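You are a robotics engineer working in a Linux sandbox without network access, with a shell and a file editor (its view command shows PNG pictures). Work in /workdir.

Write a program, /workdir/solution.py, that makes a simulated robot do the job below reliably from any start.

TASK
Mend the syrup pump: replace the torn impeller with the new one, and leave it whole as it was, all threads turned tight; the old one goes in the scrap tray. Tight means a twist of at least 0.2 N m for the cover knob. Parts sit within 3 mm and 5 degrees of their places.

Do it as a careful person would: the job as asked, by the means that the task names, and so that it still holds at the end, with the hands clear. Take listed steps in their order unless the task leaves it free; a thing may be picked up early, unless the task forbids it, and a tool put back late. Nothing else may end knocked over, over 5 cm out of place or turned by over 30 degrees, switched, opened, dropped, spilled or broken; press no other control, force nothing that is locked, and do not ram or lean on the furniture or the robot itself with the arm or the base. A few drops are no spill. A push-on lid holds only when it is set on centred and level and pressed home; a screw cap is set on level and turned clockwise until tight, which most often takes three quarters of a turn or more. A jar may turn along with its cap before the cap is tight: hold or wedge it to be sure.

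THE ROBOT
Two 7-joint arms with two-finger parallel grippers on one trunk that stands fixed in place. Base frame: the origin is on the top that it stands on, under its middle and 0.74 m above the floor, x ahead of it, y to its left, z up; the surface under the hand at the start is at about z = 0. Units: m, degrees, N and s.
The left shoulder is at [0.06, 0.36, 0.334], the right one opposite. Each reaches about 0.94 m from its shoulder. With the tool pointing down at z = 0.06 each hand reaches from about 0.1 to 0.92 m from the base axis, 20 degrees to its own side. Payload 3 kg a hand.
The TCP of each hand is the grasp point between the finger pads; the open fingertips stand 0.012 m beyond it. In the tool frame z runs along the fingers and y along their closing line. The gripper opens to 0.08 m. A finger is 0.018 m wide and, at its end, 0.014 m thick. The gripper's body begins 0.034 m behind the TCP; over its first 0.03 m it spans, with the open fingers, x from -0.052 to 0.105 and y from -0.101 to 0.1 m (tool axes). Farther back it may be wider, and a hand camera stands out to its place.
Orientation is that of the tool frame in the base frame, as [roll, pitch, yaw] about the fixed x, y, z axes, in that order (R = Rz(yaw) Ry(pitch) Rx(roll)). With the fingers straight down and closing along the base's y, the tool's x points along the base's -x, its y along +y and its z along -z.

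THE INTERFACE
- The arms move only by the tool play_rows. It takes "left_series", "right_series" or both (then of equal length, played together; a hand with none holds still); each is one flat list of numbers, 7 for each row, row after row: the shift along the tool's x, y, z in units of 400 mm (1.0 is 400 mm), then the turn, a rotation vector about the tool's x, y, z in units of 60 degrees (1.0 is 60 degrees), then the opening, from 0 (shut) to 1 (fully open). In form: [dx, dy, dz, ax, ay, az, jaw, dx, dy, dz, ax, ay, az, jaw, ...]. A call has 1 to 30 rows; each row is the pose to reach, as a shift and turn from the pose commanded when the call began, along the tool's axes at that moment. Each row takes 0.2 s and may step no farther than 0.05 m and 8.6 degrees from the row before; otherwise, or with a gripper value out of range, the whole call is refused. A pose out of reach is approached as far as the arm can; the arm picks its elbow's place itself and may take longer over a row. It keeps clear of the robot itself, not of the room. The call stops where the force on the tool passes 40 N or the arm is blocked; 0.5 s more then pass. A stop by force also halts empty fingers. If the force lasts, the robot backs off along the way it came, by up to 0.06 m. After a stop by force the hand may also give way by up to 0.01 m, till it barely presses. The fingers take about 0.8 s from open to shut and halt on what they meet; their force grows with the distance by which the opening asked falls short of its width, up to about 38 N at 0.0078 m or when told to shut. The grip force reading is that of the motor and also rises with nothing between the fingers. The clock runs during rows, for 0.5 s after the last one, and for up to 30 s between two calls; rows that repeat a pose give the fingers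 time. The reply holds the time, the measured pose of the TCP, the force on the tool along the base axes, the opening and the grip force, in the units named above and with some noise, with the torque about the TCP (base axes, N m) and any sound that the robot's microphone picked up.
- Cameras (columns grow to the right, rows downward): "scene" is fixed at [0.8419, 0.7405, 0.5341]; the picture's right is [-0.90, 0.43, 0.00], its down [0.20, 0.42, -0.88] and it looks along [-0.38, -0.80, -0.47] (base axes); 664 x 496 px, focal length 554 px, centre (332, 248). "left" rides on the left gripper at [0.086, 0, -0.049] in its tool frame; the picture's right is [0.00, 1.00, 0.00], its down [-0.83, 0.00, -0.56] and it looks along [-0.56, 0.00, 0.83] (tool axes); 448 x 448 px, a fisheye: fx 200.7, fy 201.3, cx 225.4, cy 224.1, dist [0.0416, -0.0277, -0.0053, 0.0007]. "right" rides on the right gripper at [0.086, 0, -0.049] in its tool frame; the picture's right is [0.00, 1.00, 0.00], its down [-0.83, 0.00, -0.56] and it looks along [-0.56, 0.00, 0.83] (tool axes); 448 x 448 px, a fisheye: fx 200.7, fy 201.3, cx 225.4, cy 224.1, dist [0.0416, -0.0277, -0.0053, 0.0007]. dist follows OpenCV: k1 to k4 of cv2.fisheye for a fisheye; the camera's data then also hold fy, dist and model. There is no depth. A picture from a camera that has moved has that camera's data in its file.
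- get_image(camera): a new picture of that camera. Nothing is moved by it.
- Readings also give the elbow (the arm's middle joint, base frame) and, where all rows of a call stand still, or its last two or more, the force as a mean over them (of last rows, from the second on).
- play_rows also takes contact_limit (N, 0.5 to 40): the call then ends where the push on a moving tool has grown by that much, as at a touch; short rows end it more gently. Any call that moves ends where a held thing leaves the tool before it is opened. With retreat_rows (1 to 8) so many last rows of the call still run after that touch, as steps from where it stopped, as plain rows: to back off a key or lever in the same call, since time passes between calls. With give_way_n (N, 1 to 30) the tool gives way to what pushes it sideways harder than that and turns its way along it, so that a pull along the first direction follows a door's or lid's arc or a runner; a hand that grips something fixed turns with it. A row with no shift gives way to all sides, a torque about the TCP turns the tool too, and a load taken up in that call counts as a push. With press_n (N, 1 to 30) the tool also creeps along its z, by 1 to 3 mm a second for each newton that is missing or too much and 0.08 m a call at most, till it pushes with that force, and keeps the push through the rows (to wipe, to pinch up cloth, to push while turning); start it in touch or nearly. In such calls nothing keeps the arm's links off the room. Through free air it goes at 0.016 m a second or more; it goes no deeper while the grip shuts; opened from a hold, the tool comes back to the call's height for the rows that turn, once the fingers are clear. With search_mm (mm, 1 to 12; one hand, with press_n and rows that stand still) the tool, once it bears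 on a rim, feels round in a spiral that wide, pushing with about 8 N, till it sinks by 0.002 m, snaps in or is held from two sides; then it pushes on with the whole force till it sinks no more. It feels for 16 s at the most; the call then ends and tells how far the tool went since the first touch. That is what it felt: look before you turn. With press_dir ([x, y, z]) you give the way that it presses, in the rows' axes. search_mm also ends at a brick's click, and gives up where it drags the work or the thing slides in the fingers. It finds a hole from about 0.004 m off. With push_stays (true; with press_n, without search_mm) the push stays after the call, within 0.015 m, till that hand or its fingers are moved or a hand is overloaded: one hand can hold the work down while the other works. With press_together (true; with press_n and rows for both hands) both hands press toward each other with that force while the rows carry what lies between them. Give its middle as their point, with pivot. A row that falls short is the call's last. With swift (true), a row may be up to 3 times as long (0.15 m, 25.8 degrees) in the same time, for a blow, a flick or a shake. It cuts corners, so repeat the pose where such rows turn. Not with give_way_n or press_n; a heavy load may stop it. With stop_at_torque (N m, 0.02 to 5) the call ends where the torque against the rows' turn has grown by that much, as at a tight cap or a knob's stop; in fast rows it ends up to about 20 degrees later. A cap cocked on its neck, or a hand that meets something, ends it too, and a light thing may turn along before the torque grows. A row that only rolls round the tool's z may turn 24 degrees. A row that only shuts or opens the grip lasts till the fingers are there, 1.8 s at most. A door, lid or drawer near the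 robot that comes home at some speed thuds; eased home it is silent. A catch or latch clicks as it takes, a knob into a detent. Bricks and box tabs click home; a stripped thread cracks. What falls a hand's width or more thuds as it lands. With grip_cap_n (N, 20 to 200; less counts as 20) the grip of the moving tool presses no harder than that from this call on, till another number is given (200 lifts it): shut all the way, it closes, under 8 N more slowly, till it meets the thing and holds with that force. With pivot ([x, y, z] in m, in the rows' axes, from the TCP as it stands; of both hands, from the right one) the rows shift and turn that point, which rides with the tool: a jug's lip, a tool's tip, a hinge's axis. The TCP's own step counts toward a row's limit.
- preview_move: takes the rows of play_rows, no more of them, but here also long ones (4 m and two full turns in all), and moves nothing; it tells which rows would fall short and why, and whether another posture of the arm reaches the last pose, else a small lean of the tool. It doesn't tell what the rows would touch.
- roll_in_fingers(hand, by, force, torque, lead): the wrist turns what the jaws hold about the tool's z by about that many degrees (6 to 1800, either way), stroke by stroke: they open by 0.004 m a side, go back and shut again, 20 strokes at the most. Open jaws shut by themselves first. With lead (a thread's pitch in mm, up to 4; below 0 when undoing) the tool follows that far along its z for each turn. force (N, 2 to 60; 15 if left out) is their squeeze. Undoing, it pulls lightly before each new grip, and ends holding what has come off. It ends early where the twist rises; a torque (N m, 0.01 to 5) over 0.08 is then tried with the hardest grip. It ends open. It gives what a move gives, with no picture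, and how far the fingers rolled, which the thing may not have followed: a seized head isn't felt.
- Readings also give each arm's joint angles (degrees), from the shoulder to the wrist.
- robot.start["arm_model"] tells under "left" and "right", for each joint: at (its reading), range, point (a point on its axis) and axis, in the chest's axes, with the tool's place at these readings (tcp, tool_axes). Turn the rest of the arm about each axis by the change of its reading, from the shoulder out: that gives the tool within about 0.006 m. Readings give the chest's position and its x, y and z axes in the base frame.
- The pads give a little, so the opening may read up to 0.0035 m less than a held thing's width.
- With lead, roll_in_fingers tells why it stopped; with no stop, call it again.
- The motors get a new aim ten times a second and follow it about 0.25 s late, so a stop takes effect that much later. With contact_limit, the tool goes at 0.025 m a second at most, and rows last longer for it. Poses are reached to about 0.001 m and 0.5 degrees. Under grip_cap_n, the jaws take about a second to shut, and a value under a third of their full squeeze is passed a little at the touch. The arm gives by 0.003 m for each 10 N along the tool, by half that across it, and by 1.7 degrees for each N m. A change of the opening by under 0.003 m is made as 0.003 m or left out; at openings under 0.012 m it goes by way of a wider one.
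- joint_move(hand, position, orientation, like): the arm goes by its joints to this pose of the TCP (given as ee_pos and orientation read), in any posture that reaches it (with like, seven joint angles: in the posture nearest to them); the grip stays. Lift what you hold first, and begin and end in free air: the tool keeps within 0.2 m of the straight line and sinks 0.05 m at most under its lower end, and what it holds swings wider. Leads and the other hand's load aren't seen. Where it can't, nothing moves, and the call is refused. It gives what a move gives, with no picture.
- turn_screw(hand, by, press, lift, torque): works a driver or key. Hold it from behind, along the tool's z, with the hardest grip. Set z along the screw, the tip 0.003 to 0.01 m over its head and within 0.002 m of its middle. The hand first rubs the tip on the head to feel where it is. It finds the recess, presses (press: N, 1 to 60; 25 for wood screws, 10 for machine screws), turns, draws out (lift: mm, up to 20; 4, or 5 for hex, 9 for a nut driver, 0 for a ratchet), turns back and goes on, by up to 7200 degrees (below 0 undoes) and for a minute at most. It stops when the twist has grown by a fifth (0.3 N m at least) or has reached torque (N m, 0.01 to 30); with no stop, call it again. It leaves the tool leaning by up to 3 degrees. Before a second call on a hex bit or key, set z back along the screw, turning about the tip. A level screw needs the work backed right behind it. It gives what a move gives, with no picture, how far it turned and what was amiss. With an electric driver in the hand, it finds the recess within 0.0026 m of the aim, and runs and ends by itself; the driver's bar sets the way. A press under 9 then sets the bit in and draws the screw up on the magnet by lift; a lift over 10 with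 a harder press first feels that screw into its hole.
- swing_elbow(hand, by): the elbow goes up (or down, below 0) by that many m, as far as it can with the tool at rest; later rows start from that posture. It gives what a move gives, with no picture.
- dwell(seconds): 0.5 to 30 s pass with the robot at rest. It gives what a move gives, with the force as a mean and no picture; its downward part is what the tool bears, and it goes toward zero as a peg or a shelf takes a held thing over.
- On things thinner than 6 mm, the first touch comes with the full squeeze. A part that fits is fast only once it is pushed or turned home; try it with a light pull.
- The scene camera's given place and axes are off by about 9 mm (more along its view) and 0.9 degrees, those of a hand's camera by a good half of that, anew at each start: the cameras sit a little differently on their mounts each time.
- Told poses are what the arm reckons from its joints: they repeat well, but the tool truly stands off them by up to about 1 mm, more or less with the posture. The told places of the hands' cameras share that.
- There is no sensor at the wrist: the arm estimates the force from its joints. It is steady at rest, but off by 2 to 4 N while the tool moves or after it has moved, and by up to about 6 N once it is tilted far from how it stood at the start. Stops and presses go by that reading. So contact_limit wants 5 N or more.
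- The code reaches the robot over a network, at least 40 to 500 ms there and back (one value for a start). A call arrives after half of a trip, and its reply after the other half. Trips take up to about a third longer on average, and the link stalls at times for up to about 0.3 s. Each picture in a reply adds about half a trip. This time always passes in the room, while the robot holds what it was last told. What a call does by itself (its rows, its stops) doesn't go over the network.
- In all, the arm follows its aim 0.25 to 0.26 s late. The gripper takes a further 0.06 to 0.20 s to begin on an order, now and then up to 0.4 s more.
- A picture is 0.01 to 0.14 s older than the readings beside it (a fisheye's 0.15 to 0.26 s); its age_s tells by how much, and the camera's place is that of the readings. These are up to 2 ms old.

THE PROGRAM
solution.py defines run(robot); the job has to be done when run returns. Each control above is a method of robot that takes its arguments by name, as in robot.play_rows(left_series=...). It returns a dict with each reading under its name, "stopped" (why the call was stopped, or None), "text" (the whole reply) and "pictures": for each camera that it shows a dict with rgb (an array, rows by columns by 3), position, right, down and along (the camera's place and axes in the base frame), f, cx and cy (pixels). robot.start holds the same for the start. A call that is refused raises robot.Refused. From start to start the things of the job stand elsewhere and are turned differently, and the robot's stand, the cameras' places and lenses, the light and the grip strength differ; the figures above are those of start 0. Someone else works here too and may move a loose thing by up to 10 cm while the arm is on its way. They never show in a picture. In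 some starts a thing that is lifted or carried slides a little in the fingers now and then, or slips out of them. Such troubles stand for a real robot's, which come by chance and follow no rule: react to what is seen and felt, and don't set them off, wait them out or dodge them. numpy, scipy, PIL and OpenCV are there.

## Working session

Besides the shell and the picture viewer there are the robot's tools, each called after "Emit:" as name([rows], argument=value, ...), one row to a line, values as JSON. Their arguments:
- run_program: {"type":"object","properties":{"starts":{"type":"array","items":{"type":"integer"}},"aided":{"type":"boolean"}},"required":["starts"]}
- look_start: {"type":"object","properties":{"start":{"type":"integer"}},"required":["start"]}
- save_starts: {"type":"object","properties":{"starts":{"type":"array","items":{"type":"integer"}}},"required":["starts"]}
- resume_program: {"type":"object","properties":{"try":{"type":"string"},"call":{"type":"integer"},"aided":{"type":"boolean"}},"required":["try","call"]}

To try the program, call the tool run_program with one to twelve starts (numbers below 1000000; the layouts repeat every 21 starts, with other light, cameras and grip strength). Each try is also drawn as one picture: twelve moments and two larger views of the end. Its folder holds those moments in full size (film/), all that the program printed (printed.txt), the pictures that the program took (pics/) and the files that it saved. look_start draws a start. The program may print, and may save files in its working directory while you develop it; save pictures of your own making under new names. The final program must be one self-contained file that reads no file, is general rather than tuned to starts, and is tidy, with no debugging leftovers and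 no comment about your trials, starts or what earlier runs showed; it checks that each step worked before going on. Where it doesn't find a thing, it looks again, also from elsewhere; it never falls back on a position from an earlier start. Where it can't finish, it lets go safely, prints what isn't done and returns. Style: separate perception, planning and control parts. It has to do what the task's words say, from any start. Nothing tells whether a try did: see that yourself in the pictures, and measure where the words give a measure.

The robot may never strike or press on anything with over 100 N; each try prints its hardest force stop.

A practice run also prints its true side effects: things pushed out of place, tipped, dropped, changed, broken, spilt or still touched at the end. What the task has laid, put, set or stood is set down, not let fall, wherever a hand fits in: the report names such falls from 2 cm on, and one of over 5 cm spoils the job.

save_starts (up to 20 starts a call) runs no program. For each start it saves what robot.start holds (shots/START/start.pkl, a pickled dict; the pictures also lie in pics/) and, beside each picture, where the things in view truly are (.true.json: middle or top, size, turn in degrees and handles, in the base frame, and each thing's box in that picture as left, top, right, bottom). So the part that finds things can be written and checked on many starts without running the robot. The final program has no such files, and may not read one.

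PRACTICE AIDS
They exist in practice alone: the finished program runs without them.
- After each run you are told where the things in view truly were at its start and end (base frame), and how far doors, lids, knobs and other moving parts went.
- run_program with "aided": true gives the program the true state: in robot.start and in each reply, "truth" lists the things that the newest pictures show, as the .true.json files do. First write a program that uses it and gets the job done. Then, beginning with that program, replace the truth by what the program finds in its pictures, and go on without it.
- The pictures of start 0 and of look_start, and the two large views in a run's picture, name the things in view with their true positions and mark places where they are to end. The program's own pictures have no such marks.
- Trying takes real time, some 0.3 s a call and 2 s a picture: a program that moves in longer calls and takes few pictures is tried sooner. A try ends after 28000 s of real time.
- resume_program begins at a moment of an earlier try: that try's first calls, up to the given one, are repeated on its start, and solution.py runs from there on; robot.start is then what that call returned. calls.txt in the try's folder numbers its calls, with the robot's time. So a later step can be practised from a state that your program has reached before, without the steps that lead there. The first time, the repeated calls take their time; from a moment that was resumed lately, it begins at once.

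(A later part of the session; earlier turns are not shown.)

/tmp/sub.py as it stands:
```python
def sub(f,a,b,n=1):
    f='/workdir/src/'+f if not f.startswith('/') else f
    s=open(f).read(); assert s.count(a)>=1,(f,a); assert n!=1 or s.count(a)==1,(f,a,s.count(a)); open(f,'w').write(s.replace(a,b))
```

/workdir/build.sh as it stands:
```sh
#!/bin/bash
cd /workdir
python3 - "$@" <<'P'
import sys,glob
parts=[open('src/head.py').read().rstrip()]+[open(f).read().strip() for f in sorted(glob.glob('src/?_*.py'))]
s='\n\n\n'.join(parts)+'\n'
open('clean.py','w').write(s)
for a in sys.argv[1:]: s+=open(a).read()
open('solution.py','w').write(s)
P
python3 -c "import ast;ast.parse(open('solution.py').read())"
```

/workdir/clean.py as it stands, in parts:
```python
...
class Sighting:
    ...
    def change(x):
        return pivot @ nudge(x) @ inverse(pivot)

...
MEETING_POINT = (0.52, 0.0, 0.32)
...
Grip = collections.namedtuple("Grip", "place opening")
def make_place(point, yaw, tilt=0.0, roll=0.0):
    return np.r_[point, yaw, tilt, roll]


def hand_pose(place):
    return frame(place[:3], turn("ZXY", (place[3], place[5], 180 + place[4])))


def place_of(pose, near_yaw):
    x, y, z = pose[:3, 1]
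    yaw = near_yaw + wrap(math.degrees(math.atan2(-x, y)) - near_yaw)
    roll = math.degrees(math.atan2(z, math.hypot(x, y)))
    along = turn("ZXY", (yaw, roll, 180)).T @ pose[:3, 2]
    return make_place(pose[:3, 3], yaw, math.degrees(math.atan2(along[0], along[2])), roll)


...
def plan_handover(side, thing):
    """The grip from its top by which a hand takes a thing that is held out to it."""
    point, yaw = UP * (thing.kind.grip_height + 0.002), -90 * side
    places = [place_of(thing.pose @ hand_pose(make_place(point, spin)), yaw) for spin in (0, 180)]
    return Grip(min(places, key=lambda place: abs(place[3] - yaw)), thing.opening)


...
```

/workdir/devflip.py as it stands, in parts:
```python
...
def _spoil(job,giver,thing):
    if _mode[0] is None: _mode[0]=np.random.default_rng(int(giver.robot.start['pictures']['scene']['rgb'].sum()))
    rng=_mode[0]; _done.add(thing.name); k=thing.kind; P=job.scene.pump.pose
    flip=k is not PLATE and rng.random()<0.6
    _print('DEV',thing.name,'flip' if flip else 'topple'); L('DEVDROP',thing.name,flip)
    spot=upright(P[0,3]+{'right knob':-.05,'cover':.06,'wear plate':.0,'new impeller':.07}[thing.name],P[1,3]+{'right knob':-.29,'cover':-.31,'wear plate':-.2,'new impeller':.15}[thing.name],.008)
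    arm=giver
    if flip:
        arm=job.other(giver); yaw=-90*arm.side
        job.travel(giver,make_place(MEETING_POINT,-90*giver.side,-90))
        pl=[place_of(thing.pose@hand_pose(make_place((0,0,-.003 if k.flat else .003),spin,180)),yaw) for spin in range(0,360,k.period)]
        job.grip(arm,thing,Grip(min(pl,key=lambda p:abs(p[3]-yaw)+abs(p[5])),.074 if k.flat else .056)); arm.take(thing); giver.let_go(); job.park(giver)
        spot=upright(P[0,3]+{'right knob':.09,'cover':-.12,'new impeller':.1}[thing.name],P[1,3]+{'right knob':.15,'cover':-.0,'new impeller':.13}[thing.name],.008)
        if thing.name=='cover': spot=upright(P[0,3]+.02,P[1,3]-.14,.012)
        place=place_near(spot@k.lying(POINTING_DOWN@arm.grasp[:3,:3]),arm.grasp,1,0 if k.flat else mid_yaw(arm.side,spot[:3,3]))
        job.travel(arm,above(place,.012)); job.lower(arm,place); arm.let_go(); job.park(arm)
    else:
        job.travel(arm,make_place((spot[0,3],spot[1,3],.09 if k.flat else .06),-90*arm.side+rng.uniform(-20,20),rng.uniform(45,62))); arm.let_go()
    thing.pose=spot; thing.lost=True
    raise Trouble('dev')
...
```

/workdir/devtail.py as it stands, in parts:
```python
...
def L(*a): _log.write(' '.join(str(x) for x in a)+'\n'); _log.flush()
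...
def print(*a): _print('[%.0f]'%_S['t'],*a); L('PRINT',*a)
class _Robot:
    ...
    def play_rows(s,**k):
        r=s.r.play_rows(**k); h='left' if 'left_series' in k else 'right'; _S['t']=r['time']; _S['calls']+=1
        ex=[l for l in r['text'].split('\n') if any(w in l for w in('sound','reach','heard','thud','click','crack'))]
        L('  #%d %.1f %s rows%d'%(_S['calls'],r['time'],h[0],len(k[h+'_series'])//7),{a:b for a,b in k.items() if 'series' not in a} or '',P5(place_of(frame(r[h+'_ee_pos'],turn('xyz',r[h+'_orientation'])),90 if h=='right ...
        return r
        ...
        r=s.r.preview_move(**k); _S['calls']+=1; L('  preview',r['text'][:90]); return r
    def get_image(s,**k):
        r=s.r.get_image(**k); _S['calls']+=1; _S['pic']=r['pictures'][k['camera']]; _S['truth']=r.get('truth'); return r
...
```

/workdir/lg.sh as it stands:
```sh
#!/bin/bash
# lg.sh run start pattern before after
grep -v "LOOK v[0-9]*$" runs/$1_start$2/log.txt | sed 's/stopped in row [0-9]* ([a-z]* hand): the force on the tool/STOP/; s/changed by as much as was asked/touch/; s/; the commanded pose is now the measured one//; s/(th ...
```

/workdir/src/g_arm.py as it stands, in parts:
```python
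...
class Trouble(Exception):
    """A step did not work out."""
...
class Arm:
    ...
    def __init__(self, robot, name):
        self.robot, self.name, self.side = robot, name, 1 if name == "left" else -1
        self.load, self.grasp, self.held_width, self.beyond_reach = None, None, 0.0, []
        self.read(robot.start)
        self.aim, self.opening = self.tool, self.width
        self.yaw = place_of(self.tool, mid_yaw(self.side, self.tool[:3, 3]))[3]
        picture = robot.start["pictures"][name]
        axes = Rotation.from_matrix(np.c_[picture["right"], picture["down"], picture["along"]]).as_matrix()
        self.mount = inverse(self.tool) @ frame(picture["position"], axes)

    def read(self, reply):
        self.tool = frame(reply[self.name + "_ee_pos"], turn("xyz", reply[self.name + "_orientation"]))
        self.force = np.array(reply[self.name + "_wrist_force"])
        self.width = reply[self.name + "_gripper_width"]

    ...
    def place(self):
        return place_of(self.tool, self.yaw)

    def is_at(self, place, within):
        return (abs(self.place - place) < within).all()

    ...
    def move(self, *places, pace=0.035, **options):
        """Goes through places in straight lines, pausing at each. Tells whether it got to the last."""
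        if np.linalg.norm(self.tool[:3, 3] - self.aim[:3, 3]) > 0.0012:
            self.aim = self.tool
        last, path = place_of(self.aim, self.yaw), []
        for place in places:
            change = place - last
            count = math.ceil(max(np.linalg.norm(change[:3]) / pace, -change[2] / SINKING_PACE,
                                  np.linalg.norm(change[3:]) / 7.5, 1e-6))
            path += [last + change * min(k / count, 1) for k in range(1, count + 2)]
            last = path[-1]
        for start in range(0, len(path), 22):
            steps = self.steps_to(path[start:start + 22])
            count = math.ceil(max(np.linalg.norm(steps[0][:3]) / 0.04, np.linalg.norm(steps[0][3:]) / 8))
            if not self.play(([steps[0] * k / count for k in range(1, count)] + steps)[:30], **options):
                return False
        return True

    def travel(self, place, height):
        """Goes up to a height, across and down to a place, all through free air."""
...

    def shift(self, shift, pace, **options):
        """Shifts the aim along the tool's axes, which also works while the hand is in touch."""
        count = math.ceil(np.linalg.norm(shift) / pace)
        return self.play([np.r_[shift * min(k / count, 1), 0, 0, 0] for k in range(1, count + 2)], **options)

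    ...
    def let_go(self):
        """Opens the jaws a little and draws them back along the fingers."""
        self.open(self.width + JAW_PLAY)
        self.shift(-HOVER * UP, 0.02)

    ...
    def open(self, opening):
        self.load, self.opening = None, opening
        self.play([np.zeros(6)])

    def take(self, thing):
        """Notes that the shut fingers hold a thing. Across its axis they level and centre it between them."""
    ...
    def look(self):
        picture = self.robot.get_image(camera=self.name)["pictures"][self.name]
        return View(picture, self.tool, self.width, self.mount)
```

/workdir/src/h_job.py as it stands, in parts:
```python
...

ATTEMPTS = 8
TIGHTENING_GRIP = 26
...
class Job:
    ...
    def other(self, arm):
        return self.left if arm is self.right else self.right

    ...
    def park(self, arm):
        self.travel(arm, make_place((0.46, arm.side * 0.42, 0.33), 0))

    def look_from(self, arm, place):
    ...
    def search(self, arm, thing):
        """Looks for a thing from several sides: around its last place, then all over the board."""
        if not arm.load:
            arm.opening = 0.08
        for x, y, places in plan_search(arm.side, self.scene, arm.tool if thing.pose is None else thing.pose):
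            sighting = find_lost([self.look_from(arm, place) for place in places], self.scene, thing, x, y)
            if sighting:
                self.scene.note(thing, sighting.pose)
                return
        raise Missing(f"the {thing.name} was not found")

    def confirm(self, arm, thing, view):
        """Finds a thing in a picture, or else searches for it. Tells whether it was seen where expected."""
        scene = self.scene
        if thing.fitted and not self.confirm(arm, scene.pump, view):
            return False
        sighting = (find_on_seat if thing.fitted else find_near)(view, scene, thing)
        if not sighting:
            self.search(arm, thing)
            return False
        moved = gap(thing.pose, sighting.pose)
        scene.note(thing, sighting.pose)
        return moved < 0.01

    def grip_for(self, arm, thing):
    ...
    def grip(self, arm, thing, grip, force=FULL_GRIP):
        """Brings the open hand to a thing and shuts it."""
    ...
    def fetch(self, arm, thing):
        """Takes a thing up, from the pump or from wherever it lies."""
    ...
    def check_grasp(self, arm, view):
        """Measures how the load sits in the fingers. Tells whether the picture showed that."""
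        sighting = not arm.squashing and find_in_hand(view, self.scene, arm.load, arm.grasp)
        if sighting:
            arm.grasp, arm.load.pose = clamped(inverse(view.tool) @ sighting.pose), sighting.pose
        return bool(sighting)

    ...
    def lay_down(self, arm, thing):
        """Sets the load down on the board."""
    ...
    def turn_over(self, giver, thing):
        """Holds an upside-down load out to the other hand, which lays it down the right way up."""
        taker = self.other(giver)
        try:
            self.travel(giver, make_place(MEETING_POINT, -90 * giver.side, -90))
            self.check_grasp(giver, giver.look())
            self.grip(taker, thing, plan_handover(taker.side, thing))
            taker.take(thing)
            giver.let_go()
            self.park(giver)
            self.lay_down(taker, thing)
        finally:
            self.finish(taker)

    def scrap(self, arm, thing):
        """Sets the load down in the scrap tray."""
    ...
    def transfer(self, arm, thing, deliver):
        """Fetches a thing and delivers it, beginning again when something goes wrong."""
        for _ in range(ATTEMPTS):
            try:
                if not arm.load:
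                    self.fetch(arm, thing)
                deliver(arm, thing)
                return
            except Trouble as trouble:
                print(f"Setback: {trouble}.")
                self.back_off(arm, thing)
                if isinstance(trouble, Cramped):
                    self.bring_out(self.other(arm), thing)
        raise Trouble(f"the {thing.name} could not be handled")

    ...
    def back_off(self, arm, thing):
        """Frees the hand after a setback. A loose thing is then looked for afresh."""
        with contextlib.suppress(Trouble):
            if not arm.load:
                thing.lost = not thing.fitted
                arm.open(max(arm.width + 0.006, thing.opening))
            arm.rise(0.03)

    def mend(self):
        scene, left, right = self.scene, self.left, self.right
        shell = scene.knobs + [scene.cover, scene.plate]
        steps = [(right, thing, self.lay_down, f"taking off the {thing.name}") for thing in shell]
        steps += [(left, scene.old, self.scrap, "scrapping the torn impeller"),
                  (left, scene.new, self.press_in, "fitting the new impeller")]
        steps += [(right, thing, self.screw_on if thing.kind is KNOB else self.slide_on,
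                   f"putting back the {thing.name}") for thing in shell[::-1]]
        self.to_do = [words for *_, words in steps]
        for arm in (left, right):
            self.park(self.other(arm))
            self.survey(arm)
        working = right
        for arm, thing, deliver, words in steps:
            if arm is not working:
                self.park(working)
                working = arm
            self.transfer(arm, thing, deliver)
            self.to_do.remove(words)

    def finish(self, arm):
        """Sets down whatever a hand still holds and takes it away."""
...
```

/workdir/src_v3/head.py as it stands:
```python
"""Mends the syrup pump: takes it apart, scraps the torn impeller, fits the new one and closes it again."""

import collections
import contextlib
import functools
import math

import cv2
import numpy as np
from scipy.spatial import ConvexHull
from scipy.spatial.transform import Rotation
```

```bash
cd /workdir; cat > /tmp/e.py <<'E'
exec(open('/tmp/sub.py').read())
sub('f_plan.py','''    places = [place_of(thing.pose @ hand_pose(make_place(point, spin)), yaw) for spin in (0, 180)]
    return Grip(min(places, key=lambda place: abs(place[3] - yaw)), thing.opening)
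''','''    places = [place_of(thing.pose @ hand_pose(make_place(point, spin)), yaw) for spin in range(0, 360, 15)]
    return Grip(min(places, key=lambda place: abs(place[3] - yaw) + abs(place[5])), thing.opening)
''')
sub('g_arm.py','''np.linalg.norm(change[3:]) / 7.5, 1e-6))''','''abs(change[3:]).sum() / 7.9, 1e-6))''')
sub('g_arm.py','''                return
        self.beyond_reach''','''                return
            self.lift_elbow()
        self.beyond_reach''')
sub('g_arm.py','''    def shift(self, shift''','''    def lift_elbow(self):
        self.read(self.robot.swing_elbow(hand=self.name, by=0.3))

    def shift(self, shift''')
sub('h_job.py','''        self.travel(arm, make_place((0.46, arm.side * 0.42, 0.33), 0))
''','''        place = make_place((0.46, arm.side * 0.42, 0.33), 0)
        if not arm.is_at(place, (0.01, 0.01, 0.05, 5, 5, 5)):
            self.travel(arm, place)
''')
sub('h_job.py','''        try:
            self.travel(giver, make_place(MEETING_POINT, -90 * giver.side, -90))
            self.check_grasp(giver, giver.look())
            self.grip(taker, thing, plan_handover(taker.side, thing))
            taker.take(thing)
            giver.let_go()
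            self.park(giver)
            self.lay_down(taker, thing)
        finally:
            self.finish(taker)
''','''        self.travel(giver, make_place(MEETING_POINT, -90 * giver.side, -90))
        self.grip(taker, thing, plan_handover(taker.side, thing))
        taker.take(thing)
        giver.let_go()
        for arm in (giver, taker):
            self.park(arm)
            arm.lift_elbow()
        self.finish(taker)
''')
sub('h_job.py','''            try:
                if not arm.load:
                    self.fetch(arm, thing)
                deliver(arm, thing)
                return
            except Trouble as trouble:
                print(f"Setback: {trouble}.")
                self.back_off(arm, thing)
                if isinstance(trouble, Cramped):
                    self.bring_out(self.other(arm), thing)
        raise Trouble(f"the {thing.name} could not be handled")

    def bring_out(self, helper, thing):
        """Has the other hand lay a thing in the open."""
        self.park(self.other(helper))
        try:
            self.fetch(helper, thing)
            self.lay_down(helper, thing)
        except Trouble:
            self.back_off(helper, thing)
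        self.finish(helper)
''','''            worker = helper or arm
            try:
                self.finish(self.other(worker))
                if not worker.load:
                    self.fetch(worker, thing)
                if not helper:
                    deliver(arm, thing)
                    return
                helper = None
            except Trouble as trouble:
                print(f"Setback: {trouble}.")
                self.back_off(worker, thing)
                helper = self.other(arm) if isinstance(trouble, Cramped) and not helper else None
        raise Trouble(f"the {thing.name} could not be handled")
''')
sub('h_job.py','''        """Fetches a thing and delivers it, beginning again when something goes wrong."""
''','''        """Fetches a thing and delivers it, beginning again when something goes wrong.

        What the hand cannot get at, the other one takes up and lays in the open.
        """
        helper = None
''')
sub('h_job.py','''        working = right
        for arm, thing, deliver, words in steps:
            if arm is not working:
                self.park(working)
                working = arm
''','''        for arm, thing, deliver, words in steps:
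''')
sub('h_job.py','ATTEMPTS = 8','ATTEMPTS = 10')
sub('/workdir/devflip.py',"job.park(giver)\n","job.park(giver); job.park(arm); arm.lift_elbow(); giver.lift_elbow()\n")
sub('/workdir/devtail.py',"    def get_image(s","    def swing_elbow(s,**k):\n        r=s.r.swing_elbow(**k); _S['calls']+=1; h=k['hand']; L('  swing',h,r[h+'_elbow'],r[h+'_joint angles'],r['text'][:120].replace('\\n',' ')); return r\n    def get_image(s")
sub('/workdir/devtail.py',"r[h+'_grip_force'],","r[h+'_grip_force'],*(['E',r[h+'_elbow']] if r[h+'_ee_pos'][2]>.3 else []),")
E
python3 /tmp/e.py; ./build.sh devtail.py devflip.py; sed -i 's/^ATTEMPTS = 10/ATTEMPTS = 5/' solution.py; awk 'length>120' clean.py; ./lg.sh 021 2 "DEVDROP right" 0 400 | grep -v "^#" | grep -v "find_near.*pump\|preview" | cut -c1-150 | head -90
```

```text
DEVDROP right knob False
PRINT Setback: dev.
BACK_OFF right right knob
FETCH right right knob
SEARCH right right knob
find_lost v011 right knob e0.75 c1.00 s1.00 (502.7 -297.8 17.1 y151.4 l77.5) ERR [-0.7, -0.2, 0.6] yaw 18.4 tt 77 1.9s
find_near v014 right knob e0.73 c1.00 s1.00 (502.9 -297.7 17.1 y-29.4 l78.2) ERR [-0.3, -0.1, 0.3] yaw 17.6 tt 77 0.1s
LAY_DOWN right right knob
find_in_hand v015 right knob e0.62 c1.00 s0.87 (516.9 -281.1 29.4 y-29.7 l4.8) ERR [0.7, 0.1, 0.3] yaw -12.7 tt 5 0.4s change [-0.4 -0.   0.2] lean 33
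FETCH right left knob
find_on_seat v016 left knob e0.76 c1.00 s1.00 (525.0 65.6 108.5 y178.4 l0.0) ERR [0.0, -0.3, 0.5] yaw -1.6 tt 0 0.3s
LAY_DOWN right left knob
find_in_hand v017 left knob e0.74 c1.00 s0.87 (455.0 -140.9 28.2 y62.2 l0.2) ERR [0.0, -0.8, 0.2] yaw -0.8 tt 0 0.5s change [ 0.6 -0.   0.2] lean 0.1
FETCH right cover
find_on_seat v018 cover e0.84 c1.00 s0.96 (524.9 19.4 100.6 y90.2 l0.1) ERR [-0.1, -0.6, 0.6] yaw 0.2 tt 0 0.1s
DEVDROP cover False
PRINT Setback: dev.
BACK_OFF right cover
FETCH right cover
SEARCH right cover
find_lost v019 cover e0.90 c1.00 s1.00 (577.3 -338.9 8.9 y80.8 l0.8) ERR [0.1, 0.0, 0.9] yaw -0.2 tt 0 1.3s
find_near v022 cover e0.93 c1.00 s1.00 (577.1 -338.8 8.4 y80.8 l0.0) ERR [0.1, 0.2, 0.4] yaw -0.2 tt 0 0.1s
LAY_DOWN right cover
find_in_hand v023 cover e0.67 c1.00 s0.92 (636.4 -179.1 35.5 y90.4 l0.4) ERR [0.4, -0.2, 0.5] yaw 0.4 tt 0 0.3s change [ 0.1  0.  -0.2] lean 0.2
FETCH right wear plate
find_on_seat v024 wear plate e0.93 c1.00 s0.92 (524.8 19.4 92.8 y89.8 l0.0) ERR [-0.2, -0.6, 0.8] yaw -0.2 tt 0 0.0s
DEVDROP wear plate False
PRINT Setback: dev.
BACK_OFF right wear plate
FETCH right wear plate
SEARCH right wear plate
find_lost v025 wear plate e0.84 c1.00 s1.00 (526.6 -199.9 15.8 y97.2 l0.1) ERR [-0.4, 0.1, 0.8] yaw 0.2 tt 0 1.3s
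find_near v028 wear plate e0.98 c1.00 s1.00 (526.5 -199.8 15.4 y-82.8 l0.0) ERR [-0.5, 0.2, 0.4] yaw 0.2 tt 0 0.1s
LAY_DOWN right wear plate
find_in_hand v029 wear plate e0.80 c1.00 s0.97 (536.2 -179.2 34.8 y-89.7 l0.4) ERR [0.2, -0.2, 0.8] yaw 0.3 tt 0 0.3s change [0.2 0.1 0.1] lean 0.6
FETCH left torn impeller
find_on_seat v030 torn impeller e0.65 c1.00 s0.84 (524.9 20.1 71.5 y120.3 l0.1) ERR [-0.1, 0.1, -0.5] yaw 0.3 tt 0 0.3s
SCRAP left torn impeller
find_near v031 scrap tray e0.59 c1.00 s0.86 (534.2 301.6 8.4 y89.9 l0.0) ERR [-0.8, 1.6, 0.4] yaw -0.1 tt 0 0.1s
FETCH left new impeller
find_near v032 new impeller e0.90 c1.00 s1.00 (409.1 250.4 8.4 y23.1 l0.0) ERR [0.1, 0.4, 0.4] yaw 0.1 tt 0 0.1s
DEVDROP new impeller False
PRINT Setback: dev.
BACK_OFF left new impeller
FETCH left new impeller
SEARCH left new impeller
find_lost v033 new impeller e0.87 c1.00 s1.00 (600.1 201.1 7.5 y20.7 l0.1) ERR [0.1, 0.1, -0.5] yaw -0.3 tt 0 2.2s
find_near v036 new impeller e0.87 c1.00 s1.00 (599.7 201.0 8.4 y20.8 l0.0) ERR [-0.3, 0.0, 0.4] yaw -0.2 tt 0 0.1s
PRESS_IN left new impeller
LAY_DOWN left new impeller
FETCH left new impeller
find_near v038 new impeller e0.89 c1.00 s1.00 (453.8 179.2 8.4 y0.4 l0.0) ERR [-0.2, 0.2, 0.4] yaw 0.4 tt 0 0.1s
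find_in_hand v039 new impeller e0.61 c1.00 s0.73 (527.0 17.3 114.6 y57.3 l1.5) ERR [1.6, -1.4, -2.4] yaw -5.7 tt 2 0.6s change [-4.   0.4  1.8] lean 1
find_in_hand v040 new impeller e0.64 c1.00 s0.71 (522.8 22.8 118.9 y61.2 l1.4) ERR [0.4, 0.1, -0.2] yaw -0.8 tt 2 0.6s change [ 1.6  0.4 -1.8] lean 2.
find_in_hand v041 new impeller e0.71 c1.00 s0.71 (523.3 21.0 116.9 y0.6 l0.5) ERR [0.2, -0.1, -0.1] yaw -0.4 tt 2 0.6s change [ 0.2  0.2 -0. ] lean 1.
find_on_seat v042 new impeller e0.82 c1.00 s0.85 (523.2 20.8 71.6 y122.3 l0.1) ERR [0.2, -0.2, -0.4] yaw -0.7 tt 0 0.5s
FETCH right wear plate
find_near v043 wear plate e0.99 c1.00 s1.00 (536.4 -179.7 15.4 y-89.5 l0.0) ERR [0.4, -0.7, 0.4] yaw 0.5 tt 0 0.1s
SLIDE_ON right wear plate
find_in_hand v044 wear plate e0.78 c1.00 s1.00 (523.5 21.4 125.6 y-90.1 l0.5) ERR [-0.5, 0.3, 0.6] yaw -0.1 tt 0 0.4s change [-0.8  0.1 -0.1] lean 0.4
find_on_seat v045 wear plate e0.91 c1.00 s0.91 (523.7 20.5 93.2 y90.1 l0.1) ERR [-0.3, -0.5, 1.2] yaw 0.1 tt 0 0.1s
FETCH right cover
find_near v046 cover e0.88 c1.00 s1.00 (636.5 -178.5 15.4 y90.4 l0.0) ERR [0.5, 0.5, 0.4] yaw 0.4 tt 0 0.1s
SLIDE_ON right cover
find_in_hand v047 cover e0.73 c1.00 s0.92 (523.3 19.5 125.6 y90.2 l0.4) ERR [0.3, -0.6, 0.6] yaw 0.2 tt 0 0.4s change [ 0.2  0.1 -0.3] lean 0.6
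find_on_seat v048 cover e0.85 c1.00 s0.96 (523.1 20.7 100.2 y90.4 l0.1) ERR [0.1, 0.7, 0.2] yaw 0.4 tt 0 0.1s
FETCH right left knob
find_near v049 left knob e0.76 c1.00 s1.00 (455.5 -139.9 8.4 y63.1 l0.0) ERR [-0.5, 0.1, 0.4] yaw 0.1 tt 0 0.1s
SCREW_ON right left knob
find_in_hand v050 left knob e0.83 c1.00 s0.88 (521.2 67.4 125.6 y-121.7 l0.3) ERR [0.3, 0.5, 0.6] yaw 0.3 tt 0 0.6s change [ 0.1  0.1 -0.1] lean 0.1
TIGHTEN right left knob
find_on_seat v051 left knob e0.77 c1.00 s1.00 (523.3 66.6 108.9 y118.2 l0.0) ERR [0.3, -0.4, 0.9] yaw 0.2 tt 0 0.3s
find_on_seat v052 left knob e0.80 c1.00 s1.00 (523.4 66.6 108.7 y147.0 l0.0) ERR [0.4, -0.4, 0.7] yaw 0.0 tt 0 0.3s
find_on_seat v053 left knob e0.75 c1.00 s1.00 (523.4 66.5 109.0 y143.4 l0.0) ERR [0.4, -0.5, 1.0] yaw -1.6 tt 0 0.2s
FETCH right right knob
find_near v054 right knob e0.83 c1.00 s1.00 (516.1 -281.5 8.4 y-15.5 l0.0) ERR [0.1, -0.5, 0.4] yaw 1.5 tt 0 0.1s
SCREW_ON right right knob
find_in_hand v055 right knob e0.80 c1.00 s0.88 (524.1 -25.5 126.8 y170.1 l0.7) ERR [-0.1, 0.3, 0.8] yaw 1.1 tt 0 0.5s change [ 0.5  0.1 -0.1] lean 0.4
```

```bash
cd /workdir; sed -i 's/rng.random()<0.6/rng.random()<0.85/; s/rng.uniform(45,62)/rng.uniform(66,80)/; s/.09 if k.flat else .06/.1 if k.flat else .075/' devflip.py; ./build.sh devtail.py devflip.py; sed -i 's/^ATTEMPTS = 10/ATTEMPTS = 6/' solution.py
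```

```text
(no output)
```

Emit:
run_program(starts=[0,5,7,12], aided=true)

```text
start 0: the program ran to its end; ended at 424 s after 221 calls; force stops 1, the hardest at 49 N; side effects: pack stapler arm is still touched; pump cover is still touched; picture: runs/022_start0/film.png
truly, at the start (base frame, m): new impeller middle [0.418, 0.157, 0.026], turned 37.0 degrees; wear plate middle [0.525, 0.02, 0.096], turned 90.0 degrees; pump cover middle [0.525, 0.02, 0.113], turned 90.0 degrees; cover knob middle [0.525, -0.026, 0.124], turned 90.0 degrees; cover knob middle [0.525, 0.066, 0.124], turned 90.0 degrees; scrap tray top [0.535, 0.3, 0.012], turned 90.0 degrees; scrap tray middle [0.535, 0.3, 0.02], turned 90.0 degrees; stapler arm middle [0.34, 0.659, 0.201], turned to -0.0 degrees (shut 0.0, open 9.0); stapler middle [0.34, 0.66, 0.176], turned -100.0 degrees; tape dispenser middle [0.55, 0.65, 0.196], turned -90.0 degrees; syrup pump middle [0.525, 0.02, 0.062], turned 90.0 degrees; syrup pump board middle [0.535, 0.02, 0.008], turned 90.0 degrees; syrup pump leaflet middle [0.179, 0.063, 0.133], turned 90.0 degrees
truly, at the end (base frame, m): new impeller middle [0.418, 0.157, 0.026], turned 37.0 degrees; wear plate middle [0.525, 0.02, 0.096], turned 89.0 degrees; pump cover middle [0.523, -0.027, 0.301], turned -100.0 degrees; cover knob middle [0.494, -0.26, 0.024], turned -77.0 degrees; cover knob middle [0.455, -0.14, 0.024], turned 155.0 degrees; torn impeller middle [0.525, 0.02, 0.09], turned 90.0 degrees; scrap tray top [0.535, 0.3, 0.012], turned 90.0 degrees; syrup pump middle [0.525, 0.02, 0.062], turned 90.0 degrees; syrup pump board middle [0.535, 0.02, 0.008], turned 90.0 degrees; cheesecloth middle [0.27,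 -0.409, 0.028], its own corners [[0.286, -0.39, 0.009], [0.327, -0.301, 0.005], [0.294, -0.473, 0.03], [0.23, -0.557, 0.001]], 21% lying open; syrup pump leaflet middle [0.179, 0.063, 0.133], turned 90.0 degrees; scrap tray middle [0.535, 0.3, 0.02], turned 90.0 degrees
truly, parts that move: stapler arm turns from 0 (shut) to 9 (open) degrees: -0 at the start, -0 to -0 on the way, -0 at the end
DEV right knob topple
[160] Setback: dev.
DEV cover flip
[393] Setback: the left hand was stopped on its way.
[404] Setback: the left hand was stopped on its way.
[407] Setback: the left hand was stopped on its way.
[411] Setback: the left hand was stopped on its way.
[414] Setback: the left hand was stopped on its way.
[417] Setback: the left hand was stopped on its way.
[420] Stopped: the cover could not be handled.
[424] Stopped: the left hand was stopped on its way.
[424] Not done: taking off the cover, taking off the wear plate, scrapping the torn impeller, fitting the new impeller, putting back the wear plate, putting back the cover, putting back the left knob, putting back the right knob.

start 5: the program ran to its end; ended at 554 s after 279 calls; force stops 1, the hardest at 40 N; side effects: none; picture: runs/022_start5/film.png
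truly, at the start (base frame, m): new impeller middle [0.561, 0.172, 0.026], turned -45.0 degrees; wear plate middle [0.525, 0.02, 0.096], turned 90.0 degrees; pump cover middle [0.525, 0.02, 0.113], turned 90.0 degrees; cover knob middle [0.525, -0.026, 0.124], turned 90.0 degrees; cover knob middle [0.525, 0.066, 0.124], turned 90.0 degrees; scrap tray top [0.535, 0.3, 0.012], turned 90.0 degrees; syrup pump middle [0.525, 0.02, 0.062], turned 90.0 degrees; scrap tray middle [0.535, 0.3, 0.02], turned 90.0 degrees; syrup pump board middle [0.535, 0.02, 0.008], turned 90.0 degrees; tape dispenser middle [0.55, 0.65, 0.196], turned -90.0 degrees; syrup pump leaflet middle [0.205, 0.003, 0.133], turned 84.0 degrees; stapler middle [0.34, 0.66, 0.176], turned -100.0 degrees
truly, at the end (base frame, m): new impeller middle [0.561, 0.172, 0.026], turned -45.0 degrees; wear plate middle [0.525, 0.021, 0.096], turned 90.0 degrees; pump cover middle [0.635, -0.182, 0.028], turned 94.0 degrees; cover knob middle [0.456, 0.16, 0.024], turned -32.0 degrees; cover knob middle [0.454, -0.14, 0.024], turned 147.0 degrees; torn impeller middle [0.525, 0.02, 0.09], turned 90.0 degrees; scrap tray top [0.535, 0.3, 0.012], turned 90.0 degrees; scrap tray middle [0.535, 0.3, 0.02], turned 90.0 degrees; cheesecloth middle [0.27, -0.409, 0.028], its own corners [[0.286, -0.391, 0.009], [0.327, -0.301, 0.005], [0.294, -0.474, 0.03], [0.23, -0.557, 0.001]], 21% lying open; tape dispenser middle [0.55, 0.65, 0.196], turned -90.0 degrees; syrup pump middle [0.525, 0.02, 0.062], turned 90.0 degrees; syrup pump board middle [0.535, 0.02, 0.008], turned 90.0 degrees
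DEV right knob flip
[210] Setback: dev.
DEV cover flip
[472] Setback: the left hand was stopped on its way.
[503] Setback: the left hand could not reach its place.
[510] Setback: the left hand could not reach its place.
[516] Setback: the left hand could not reach its place.
[523] Setback: the left hand could not reach its place.
[530] Setback: the left hand could not reach its place.
[532] Stopped: the cover could not be handled.
[553] Stopped: the left hand could not reach its place.
[553] Not done: taking off the cover, taking off the wear plate, scrapping the torn impeller, fitting the new impeller, putting back the wear plate, putting back the cover, putting back the left knob, putting back the right knob.

start 7: the program ran to its end; ended at 548 s after 257 calls; force stops 1, the hardest at 46 N; side effects: pack stapler arm is still touched; pump cover is still touched; picture: runs/022_start7/film.png
truly, at the start (base frame, m): new impeller middle [0.371, -0.074, 0.026], turned 159.0 degrees; wear plate middle [0.475, -0.03, 0.096], turned 90.0 degrees; pump cover middle [0.475, -0.03, 0.113], turned 90.0 degrees; cover knob middle [0.475, -0.076, 0.124], turned 90.0 degrees; cover knob middle [0.475, 0.016, 0.124], turned 90.0 degrees; scrap tray top [0.485, 0.25, 0.012], turned 90.0 degrees; scrap tray middle [0.485, 0.25, 0.02], turned 90.0 degrees; tape dispenser middle [0.5, 0.6, 0.196], turned -90.0 degrees; stapler arm middle [0.29, 0.609, 0.201], turned to -0.0 degrees (shut 0.0, open 9.0); stapler middle [0.29, 0.61, 0.176], turned -100.0 degrees
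truly, at the end (base frame, m): new impeller middle [0.371, -0.074, 0.026], turned 159.0 degrees; wear plate middle [0.475, -0.03, 0.096], turned 90.0 degrees; pump cover middle [0.52, -0.029, 0.303], turned -88.0 degrees; cover knob middle [0.406, -0.189, 0.024], turned 151.0 degrees; cover knob middle [0.365, -0.15, 0.024], turned -86.0 degrees; torn impeller middle [0.475, -0.03, 0.09], turned 90.0 degrees; scrap tray top [0.485, 0.25, 0.012], turned 90.0 degrees; syrup pump middle [0.475, -0.03, 0.062], turned 90.0 degrees; syrup pump board middle [0.485, -0.03, 0.008], turned 90.0 degrees; cheesecloth middle [0.22, -0.459, 0.028], its own corners [[0.236, -0.44, 0.009], [0.277, -0.351, 0.005], [0.244, -0.523, 0.03], [0.18, -0.607, 0.001]], 21% lying open; scrap tray middle [0.485, 0.25, 0.02], turned 90.0 degrees; syrup pump leaflet middle [0.193, 0.059, 0.133], turned 94.0 degrees
truly, parts that move: stapler arm turns from 0 (shut) to 9 (open) degrees: -0 at the start, -0 to -0 on the way, -0 at the end
DEV right knob flip
[210] Setback: dev.
[293] Setback: the right knob slipped out of the fingers.
DEV cover flip
[516] Setback: the left hand was stopped on its way.
[527] Setback: the left hand was stopped on its way.
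[531] Setback: the left hand was stopped on its way.
[535] Setback: the left hand was stopped on its way.
[538] Setback: the left hand was stopped on its way.
[542] Setback: the left hand was stopped on its way.
[544] Stopped: the cover could not be handled.
[548] Stopped: the left hand was stopped on its way.
[548] Not done: taking off the cover, taking off the wear plate, scrapping the torn impeller, fitting the new impeller, putting back the wear plate, putting back the cover, putting back the left knob, putting back the right knob.

start 12: the program ran to its end; ended at 568 s after 242 calls; force stops 1, the hardest at 41 N; side effects: pack stapler arm is still touched; pump cover is still touched; picture: runs/022_start12/film.png
truly, at the start (base frame, m): new impeller middle [0.617, 0.013, 0.026], turned 90.0 degrees; wear plate middle [0.525, -0.03, 0.096], turned 90.0 degrees; pump cover middle [0.525, -0.03, 0.113], turned 90.0 degrees; cover knob middle [0.525, -0.076, 0.124], turned 90.0 degrees; cover knob middle [0.525, 0.016, 0.124], turned 90.0 degrees; scrap tray top [0.535, 0.25, 0.012], turned 90.0 degrees; scrap tray middle [0.535, 0.25, 0.02], turned 90.0 degrees; syrup pump middle [0.525, -0.03, 0.062], turned 90.0 degrees; syrup pump leaflet middle [0.235, -0.055, 0.133], turned 93.0 degrees; syrup pump board middle [0.535, -0.03, 0.008], turned 90.0 degrees
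truly, at the end (base frame, m): new impeller middle [0.617, 0.013, 0.026], turned 90.0 degrees; wear plate middle [0.525, -0.03, 0.096], turned 90.0 degrees; pump cover middle [0.525, -0.033, 0.305], turned -102.0 degrees; cover knob middle [0.456, 0.13, 0.024], turned -119.0 degrees; cover knob middle [0.454, -0.17, 0.024], turned 148.0 degrees; torn impeller middle [0.525, -0.03, 0.09], turned 90.0 degrees; scrap tray top [0.535, 0.25, 0.012], turned 90.0 degrees; syrup pump middle [0.525, -0.03, 0.062], turned 90.0 degrees; syrup pump board middle [0.535, -0.03, 0.008], turned 90.0 degrees; cheesecloth middle [0.27, -0.459, 0.028], its own corners [[0.286, -0.44, 0.009], [0.327, -0.351, 0.005], [0.294, -0.523, 0.03], [0.23, -0.607, 0.001]], 21% lying open; syrup pump leaflet middle [0.235, -0.055, 0.133], turned 93.0 degrees; scrap tray middle [0.535, 0.25, 0.02], turned 90.0 degrees
truly, parts that move: stapler arm turns from 0 (shut) to 9 (open) degrees: -0 at the start, -0 to -0 on the way, -0 at the end
DEV right knob flip
[233] Setback: dev.
DEV cover flip
[531] Setback: the left hand was stopped on its way.
[544] Setback: the left hand was stopped on its way.
[548] Setback: the left hand was stopped on its way.
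[552] Setback: the left hand was stopped on its way.
[556] Setback: the left hand was stopped on its way.
[560] Setback: the left hand was stopped on its way.
[563] Stopped: the cover could not be handled.
[568] Stopped: the left hand was stopped on its way.
[568] Not done: taking off the cover, taking off the wear plate, scrapping the torn impeller, fitting the new impeller, putting back the wear plate, putting back the cover, putting back the left knob, putting back the right knob.
```

```bash
cd /workdir; ./lg.sh 022 0 "DEVDROP cover" 0 30 | cut -c1-230; echo; grep -h "swing\| E \[" runs/022_start5/log.txt | grep -v "^  #[0-9]* [0-9.]* r " | sed 's/F \[.*E \[/E [/; s/rows[0-9]*//' | cut -c1-200 | head -50
```

```text
DEVDROP cover True
#183 350.0 r  (519.7 -0.5 320.9 y89.9 t-90.0) F [0.1, -3.0, -4.1] w 0.0319 37.6 E [0.2999, -0.5758, 0.2829]  
#184 354.9 l  (507.3 142.7 404.4 y-70.2 t-70.3) F [-3.1, 3.2, -1.2] w 0.074 0.0 E [0.0471, 0.465, 0.6429]  
#185 358.1 l  (520.5 66.2 320.3 y-89.9 t-89.8) F [-4.4, 4.1, 1.1] w 0.074 0.0 E [0.1611, 0.2949, 0.638]  
#186 360.6 l {'cl': 14} (520.9 26.1 319.7 y-89.9 t-89.8) F [-4.3, 4.4, 0.3] w 0.074 0.1 E [0.1611, 0.279, 0.6339]  
#187 362.1 l {'cap': 200} (519.8 25.4 319.7 y-89.9 t-90.0) F [-5.0, 3.5, 0.6] w 0.0577 38.1 E [0.1611, 0.279, 0.6339]  
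#188 363.0 r  (519.8 -0.2 320.3 y89.9 t-90.1) F [-0.8, -3.1, 0.4] w 0.0478 0.0 E [0.3, -0.575, 0.281]  
#189 364.1 r  (519.4 -40.5 320.4 y89.8 t-90.2) F [0.6, -3.0, -1.4] w 0.0478 0.0 E [0.272, -0.605, 0.2941]  
#190 369.1 r  (472.4 -338.0 404.5 y19.6 t-19.7) F [1.1, -2.1, 2.1] w 0.0478 0.1 E [-0.038, -0.5279, 0.5973]  
#191 372.2 r  (459.8 -419.8 330.1 y-0.0 t-0.1) F [-1.4, 1.2, 1.6] w 0.0478 0.1 E [-0.004, -0.505, 0.6189]  
#192 377.2 l  (462.1 403.0 329.5 y-3.9 t-4.0) F [-1.2, -0.9, -3.7] w 0.0577 38.2 E [-0.0069, 0.325, 0.6519]  
#193 378.1 l  (460.0 420.1 329.6 y-0.1 t-0.1) F [-0.4, -1.1, -3.4] w 0.0577 37.9 E [0.0061, 0.3269, 0.655]  
swing left [0.0061, 0.3269, 0.655] [-18.7, -25.3, 9.6, 144.7, 4.6, 60.2, -12.4] time: 379.0 left_ee_pos: [0.46, 0.42, 0.3297] left_orientation: [179.9, 0.2, 179.9] left_wrist_force: [-0.3, -
swing right [-0.0061, -0.4281, 0.6472] [-158.3, 28.3, 152.0, 144.2, -14.7, 61.9, 3.7] time: 380.3 left_ee_pos: [0.4599, 0.4201, 0.3297] left_orientation: [179.9, 0.2, 179.9] left_wrist_force
#196 385.4 l  (523.9 10.1 198.7 y-0.1 t-0.2) F [-0.8, -0.4, -4.0] w 0.0577 38.0  
#197 389.4 l  (547.0 -119.3 61.1 y-0.4 t0.0 r2) F [1.8, 1.3, 14.5] w 0.0577 38.0  
swing left [0.3021, 0.2061, 0.49] [26.5, 47.7, 21.4, 91.8, -24.0, 46.7, 58.5] time: 390.3 left_ee_pos: [0.547, -0.1196, 0.0614] left_orientation: [177.8, -0.1, 179.8] left_wrist_force: [2.1,
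#199 391.2 l  (547.0 -119.8 61.4 y-0.3 t0.0 r2) F [4.4, 2.8, 27.6] w 0.0577 38.0  
swing left [0.2861, 0.188, 0.4961] [33.6, 46.0, 13.0, 92.4, -15.7, 44.8, 53.9] time: 392.3 left_ee_pos: [0.5471, -0.1197, 0.0615] left_orientation: [177.9, 0.1, 179.7] left_wrist_force: [3.7
#201 393.2 l  (548.5 -120.1 62.8 y0.1 t-0.3) F [-1.6, 0.5, 2.4] w 0.0577 38.4 STOP passed its limit at 49 N  
PRINT Setback: the left hand was stopped on its way.
BACK_OFF right cover
#202 394.1 r  (459.8 -419.8 330.3 y-0.0 t-0.1) F [-3.0, -0.8, 0.4] w 0.0558 0.1 E [-0.0061, -0.4281, 0.6472]  
#203 395.7 r  (459.9 -419.7 360.6 y-0.0 t-0.2) F [-1.2, -0.6, 0.5] w 0.0558 0.0 E [-0.014, -0.453, 0.6379]  
LAY_DOWN left cover
TURN_OVER left cover
#204 401.3 l  (528.4 -35.6 270.2 y-62.2 t-62.8) F [-3.1, 3.3, -3.8] w 0.0577 37.9  
#205 403.9 l  (522.8 -11.0 302.9 y-82.3 t-81.3) F [-5.0, 4.8, -3.2] w 0.0577 37.9 E [0.3179, 0.5612, 0.326] stopped in row 7 (left hand): the arm was blocked (forearm on something outside) 
PRINT Setback: the left hand was stopped on its way.
BACK_OFF right cover
#206 404.9 r  (460.0 -419.4 360.3 y-0.0 t-0.1) F [-0.9, 1.3, 1.3] w 0.0617 0.1 E [-0.0128, -0.453, 0.6381]  

  #11 26.2 l   (459.4 420.7 330.1 y0.1 t0.2) E [0.0071, 0.3271, 0.655]  
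  #85 169.5 l   (512.3 115.1 360.6 y-78.4 t-77.9) E [0.1012, 0.4451, 0.647]  
  #86 171.8 l   (519.6 69.7 319.7 y-90.3 t-89.8) E [0.1579, 0.276, 0.634]  
  #87 174.4 l  {'contact_limit': 14} (519.9 29.5 319.4 y-90.2 t-89.8) E [0.1558, 0.2621, 0.6303]  
  #88 175.8 l  {'grip_cap_n': 200} (520.0 29.5 319.2 y-90.2 t-89.8) E [0.1558, 0.2621, 0.6303]  
  #93 190.4 l   (461.4 403.4 329.2 y-3.9 t-4.0) E [-0.0081, 0.3271, 0.6521]  
  #94 191.4 l   (459.7 420.4 330.1 y-0.1 t0.2) E [0.0059, 0.3301, 0.6552]  
  swing left [0.0059, 0.3301, 0.6552] [-17.8, -25.2, 8.6, 144.4, 4.2, 60.7, -12.2] time: 192.3 left_ee_pos: [0.4596, 0.4202, 0.3301] left_orientation: [-179.9, -0.1, 179.8] left_wrist_force: [0.3, -1.
  swing right [0.0099, -0.311, 0.6531] [-25.7, -25.9, 16.1, 144.3, 7.8, 60.9, -15.0] time: 194.3 left_ee_pos: [0.4595, 0.42, 0.3297] left_orientation: [-179.9, -0.1, 179.8] left_wrist_force: [0.2, -2.
  #102 209.7 l   (459.3 419.9 330.1 y0.1 t-0.1) E [0.005, 0.334, 0.655]  
  #121 257.8 l   (513.1 117.5 362.8 y-78.3 t-77.9) E [0.1162, 0.4929, 0.6271]  
  #122 260.0 l   (520.8 71.9 321.3 y-90.0 t-89.5) E [0.202, 0.478, 0.6028]  
  #123 262.6 l  {'contact_limit': 14} (521.4 32.3 321.7 y-89.9 t-89.5) E [0.222, 0.468, 0.596]  
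  #124 263.8 l  {'grip_cap_n': 200} (521.0 32.3 321.5 y-89.9 t-89.5) E [0.222, 0.468, 0.596]  
  swing right [-0.004, -0.4259, 0.647] [-158.8, 27.9, 152.5, 144.0, -14.3, 62.1, 3.4] time: 275.1 left_ee_pos: [0.5213, 0.0321, 0.3215] left_orientation: [156.7, 89.4, 66.9] left_wrist_force: [0.5, -2
  #130 280.1 l   (461.9 403.5 329.9 y-4.1 t-4.1) E [-0.008, 0.3289, 0.652]  
  #131 281.1 l   (459.4 419.8 330.1 y-0.1 t0.2) E [0.006, 0.3311, 0.655]  
  swing left [0.006, 0.3311, 0.655] [-17.2, -25.2, 8.2, 144.5, 4.0, 60.6, -11.8] time: 282.0 left_ee_pos: [0.4594, 0.4197, 0.3302] left_orientation: [180.0, -0.1, 179.9] left_wrist_force: [1.9, -0.4, 
  #140 298.2 l   (459.8 420.1 329.8 y-0.1 t0.3) E [0.0059, 0.3349, 0.6549]  
  #206 436.8 l   (507.9 142.8 405.7 y-70.4 t-70.7) E [0.06, 0.4961, 0.6311]  
  #207 440.3 l   (520.8 65.9 321.2 y-90.1 t-90.0) E [0.195, 0.4342, 0.622]  
  #208 442.9 l  {'contact_limit': 14} (520.0 25.6 321.0 y-90.1 t-90.0) E [0.2118, 0.4291, 0.6149]  
  #209 444.4 l  {'grip_cap_n': 200} (520.0 25.6 320.9 y-90.2 t-90.0) E [0.2118, 0.4291, 0.6149]  
  #214 460.0 l   (461.8 403.2 329.7 y-4.1 t-4.1) E [-0.008, 0.3279, 0.6518]  
  #215 461.0 l   (459.8 420.1 329.3 y0.1 t0.1) E [0.007, 0.33, 0.6549]  
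  swing left [0.006, 0.33, 0.6549] [-17.7, -25.1, 8.6, 144.5, 4.2, 60.5, -11.9] time: 461.9 left_ee_pos: [0.4598, 0.4201, 0.3294] left_orientation: [180.0, -0.1, -179.9] left_wrist_force: [1.1, -1.8, 
  swing right [-0.0041, -0.4269, 0.647] [-158.6, 28.0, 152.0, 144.1, -14.4, 61.8, 3.4] time: 463.2 left_ee_pos: [0.4597, 0.4202, 0.3294] left_orientation: [180.0, -0.1, -179.9] left_wrist_force: [1.6,
  #223 482.5 l   (519.6 0.9 319.3 y-89.7 t-90.2) E [0.3521, 0.5042, 0.3601]  
  #228 493.9 l   (519.5 0.7 319.5 y-89.7 t-90.2) E [0.3519, 0.5043, 0.3609]  
  #229 495.1 l   (519.9 40.4 319.8 y-89.7 t-90.2) E [0.3369, 0.53, 0.3609]  
  #230 498.9 l   (481.3 277.1 323.9 y-34.0 t-34.4) E [0.0901, 0.3801, 0.659]  left hand out of reach, approached as far as the arm can: row 15 (row 15: joint 1, 6, 7 at its end (1 is at the shoulder);
  #231 499.7 l   (481.1 278.5 322.3 y-33.9 t-34.4) E [0.0901, 0.3811, 0.659]  left hand out of reach, approached as far as the arm can: row 1 (row 1: joint 1, 6, 7 at its end (1 is at the shoulder); s
  swing left [0.0901, 0.3811, 0.659] [-162.1, 9.9, 159.4, 132.4, -148.0, -32.6, 119.2] time: 500.6 left_ee_pos: [0.4812, 0.2785, 0.3225] left_orientation: [-180.0, 34.4, 146.0] left_wrist_force: [-0.3
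  #233 501.4 l   (481.5 281.3 321.5 y-33.4 t-34.5) E [0.0909, 0.382, 0.6579]  left hand out of reach, approached as far as the arm can: row 1 (row 1: joint 1, 6, 7 at its end (1 is at the shoulder); s
  swing left [0.0909, 0.382, 0.6579] [-162.1, 9.7, 158.7, 132.5, -147.3, -32.7, 118.6] time: 502.3 left_ee_pos: [0.4815, 0.2814, 0.3216] left_orientation: [-179.4, 34.5, 146.9] left_wrist_force: [0.7,
  #235 503.1 l   (480.9 284.2 320.4 y-33.0 t-34.5) E [0.0899, 0.382, 0.6588]  left hand out of reach, approached as far as the arm can: row 1 (row 1: joint 1, 6, 7 at its end (1 is at the shoulder); s
  swing left [0.0899, 0.382, 0.6588] [-162.2, 9.9, 158.5, 132.9, -147.4, -32.5, 118.8] time: 504.1 left_ee_pos: [0.481, 0.2842, 0.3205] left_orientation: [-179.4, 34.5, 147.4] left_wrist_force: [0.5, 
  #238 506.3 l   (481.2 286.3 319.7 y-32.9 t-34.0) E [0.092, 0.3821, 0.658]  left hand out of reach, approached as far as the arm can: row 1 (row 1: joint 1, 6, 7 at its end (1 is at the shoulder); sh
  swing left [0.092, 0.3821, 0.658] [-162.3, 9.5, 158.4, 132.5, -148.0, -32.9, 119.2] time: 507.2 left_ee_pos: [0.4811, 0.2862, 0.3195] left_orientation: [-179.3, 34.0, 147.4] left_wrist_force: [-0.1,
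  #240 508.0 l   (481.1 288.7 318.5 y-32.5 t-33.9) E [0.0909, 0.3821, 0.6577]  left hand out of reach, approached as far as the arm can: row 1 (row 1: joint 1, 6, 7 at its end (1 is at the shoulder); 
  swing left [0.0909, 0.3821, 0.6577] [-162.4, 9.6, 158.3, 132.7, -148.0, -32.6, 119.4] time: 508.9 left_ee_pos: [0.4812, 0.2887, 0.3185] left_orientation: [-179.3, 34.0, 147.9] left_wrist_force: [0.0
  #242 509.7 l   (480.5 291.2 317.3 y-32.5 t-33.9) E [0.0909, 0.383, 0.658]  left hand out of reach, approached as far as the arm can: row 1 (row 1: joint 1, 6, 7 at its end (1 is at the shoulder); sh
  swing left [0.0909, 0.383, 0.658] [-162.3, 9.6, 157.7, 133.0, -147.8, -32.6, 118.6] time: 510.6 left_ee_pos: [0.4806, 0.2912, 0.3174] left_orientation: [-179.3, 33.9, 147.9] left_wrist_force: [0.4, 
  #245 512.9 l   (480.6 293.6 316.3 y-32.0 t-33.9) E [0.0909, 0.383, 0.658]  left hand out of reach, approached as far as the arm can: row 1 (row 1: joint 1, 6, 7 at its end (1 is at the shoulder); sh
  swing left [0.0909, 0.383, 0.658] [-162.4, 9.6, 157.6, 133.1, -147.8, -32.4, 118.8] time: 513.8 left_ee_pos: [0.4806, 0.2935, 0.3163] left_orientation: [-179.3, 33.9, 148.4] left_wrist_force: [1.0, 
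  #247 514.6 l   (481.1 295.6 315.2 y-32.0 t-33.9) E [0.0909, 0.3841, 0.658]  left hand out of reach, approached as far as the arm can: row 1 (row 1: joint 1, 6, 7 at its end (1 is at the shoulder); s
  swing left [0.0909, 0.3841, 0.658] [-162.3, 9.5, 157.0, 133.2, -147.5, -32.4, 118.1] time: 515.5 left_ee_pos: [0.4811, 0.2956, 0.3152] left_orientation: [-179.3, 33.9, 148.4] left_wrist_force: [1.1,
  #249 516.3 l   (480.3 297.6 314.3 y-31.4 t-33.5) E [0.092, 0.3831, 0.658]  left hand out of reach, approached as far as the arm can: row 1 (row 1: joint 1, 6, 7 at its end (1 is at the shoulder); sh
  swing left [0.092, 0.3831, 0.658] [-162.8, 9.4, 157.5, 133.1, -148.5, -32.5, 119.5] time: 517.2 left_ee_pos: [0.4803, 0.2977, 0.3143] left_orientation: [-179.3, 33.4, 148.9] left_wrist_force: [1.1, 
  #252 519.4 l   (480.3 299.9 313.6 y-31.0 t-33.5) E [0.092, 0.384, 0.658]  left hand out of reach, approached as far as the arm can: row 1 (row 1: joint 1, 6, 7 at its end (1 is at the shoulder); sho
```

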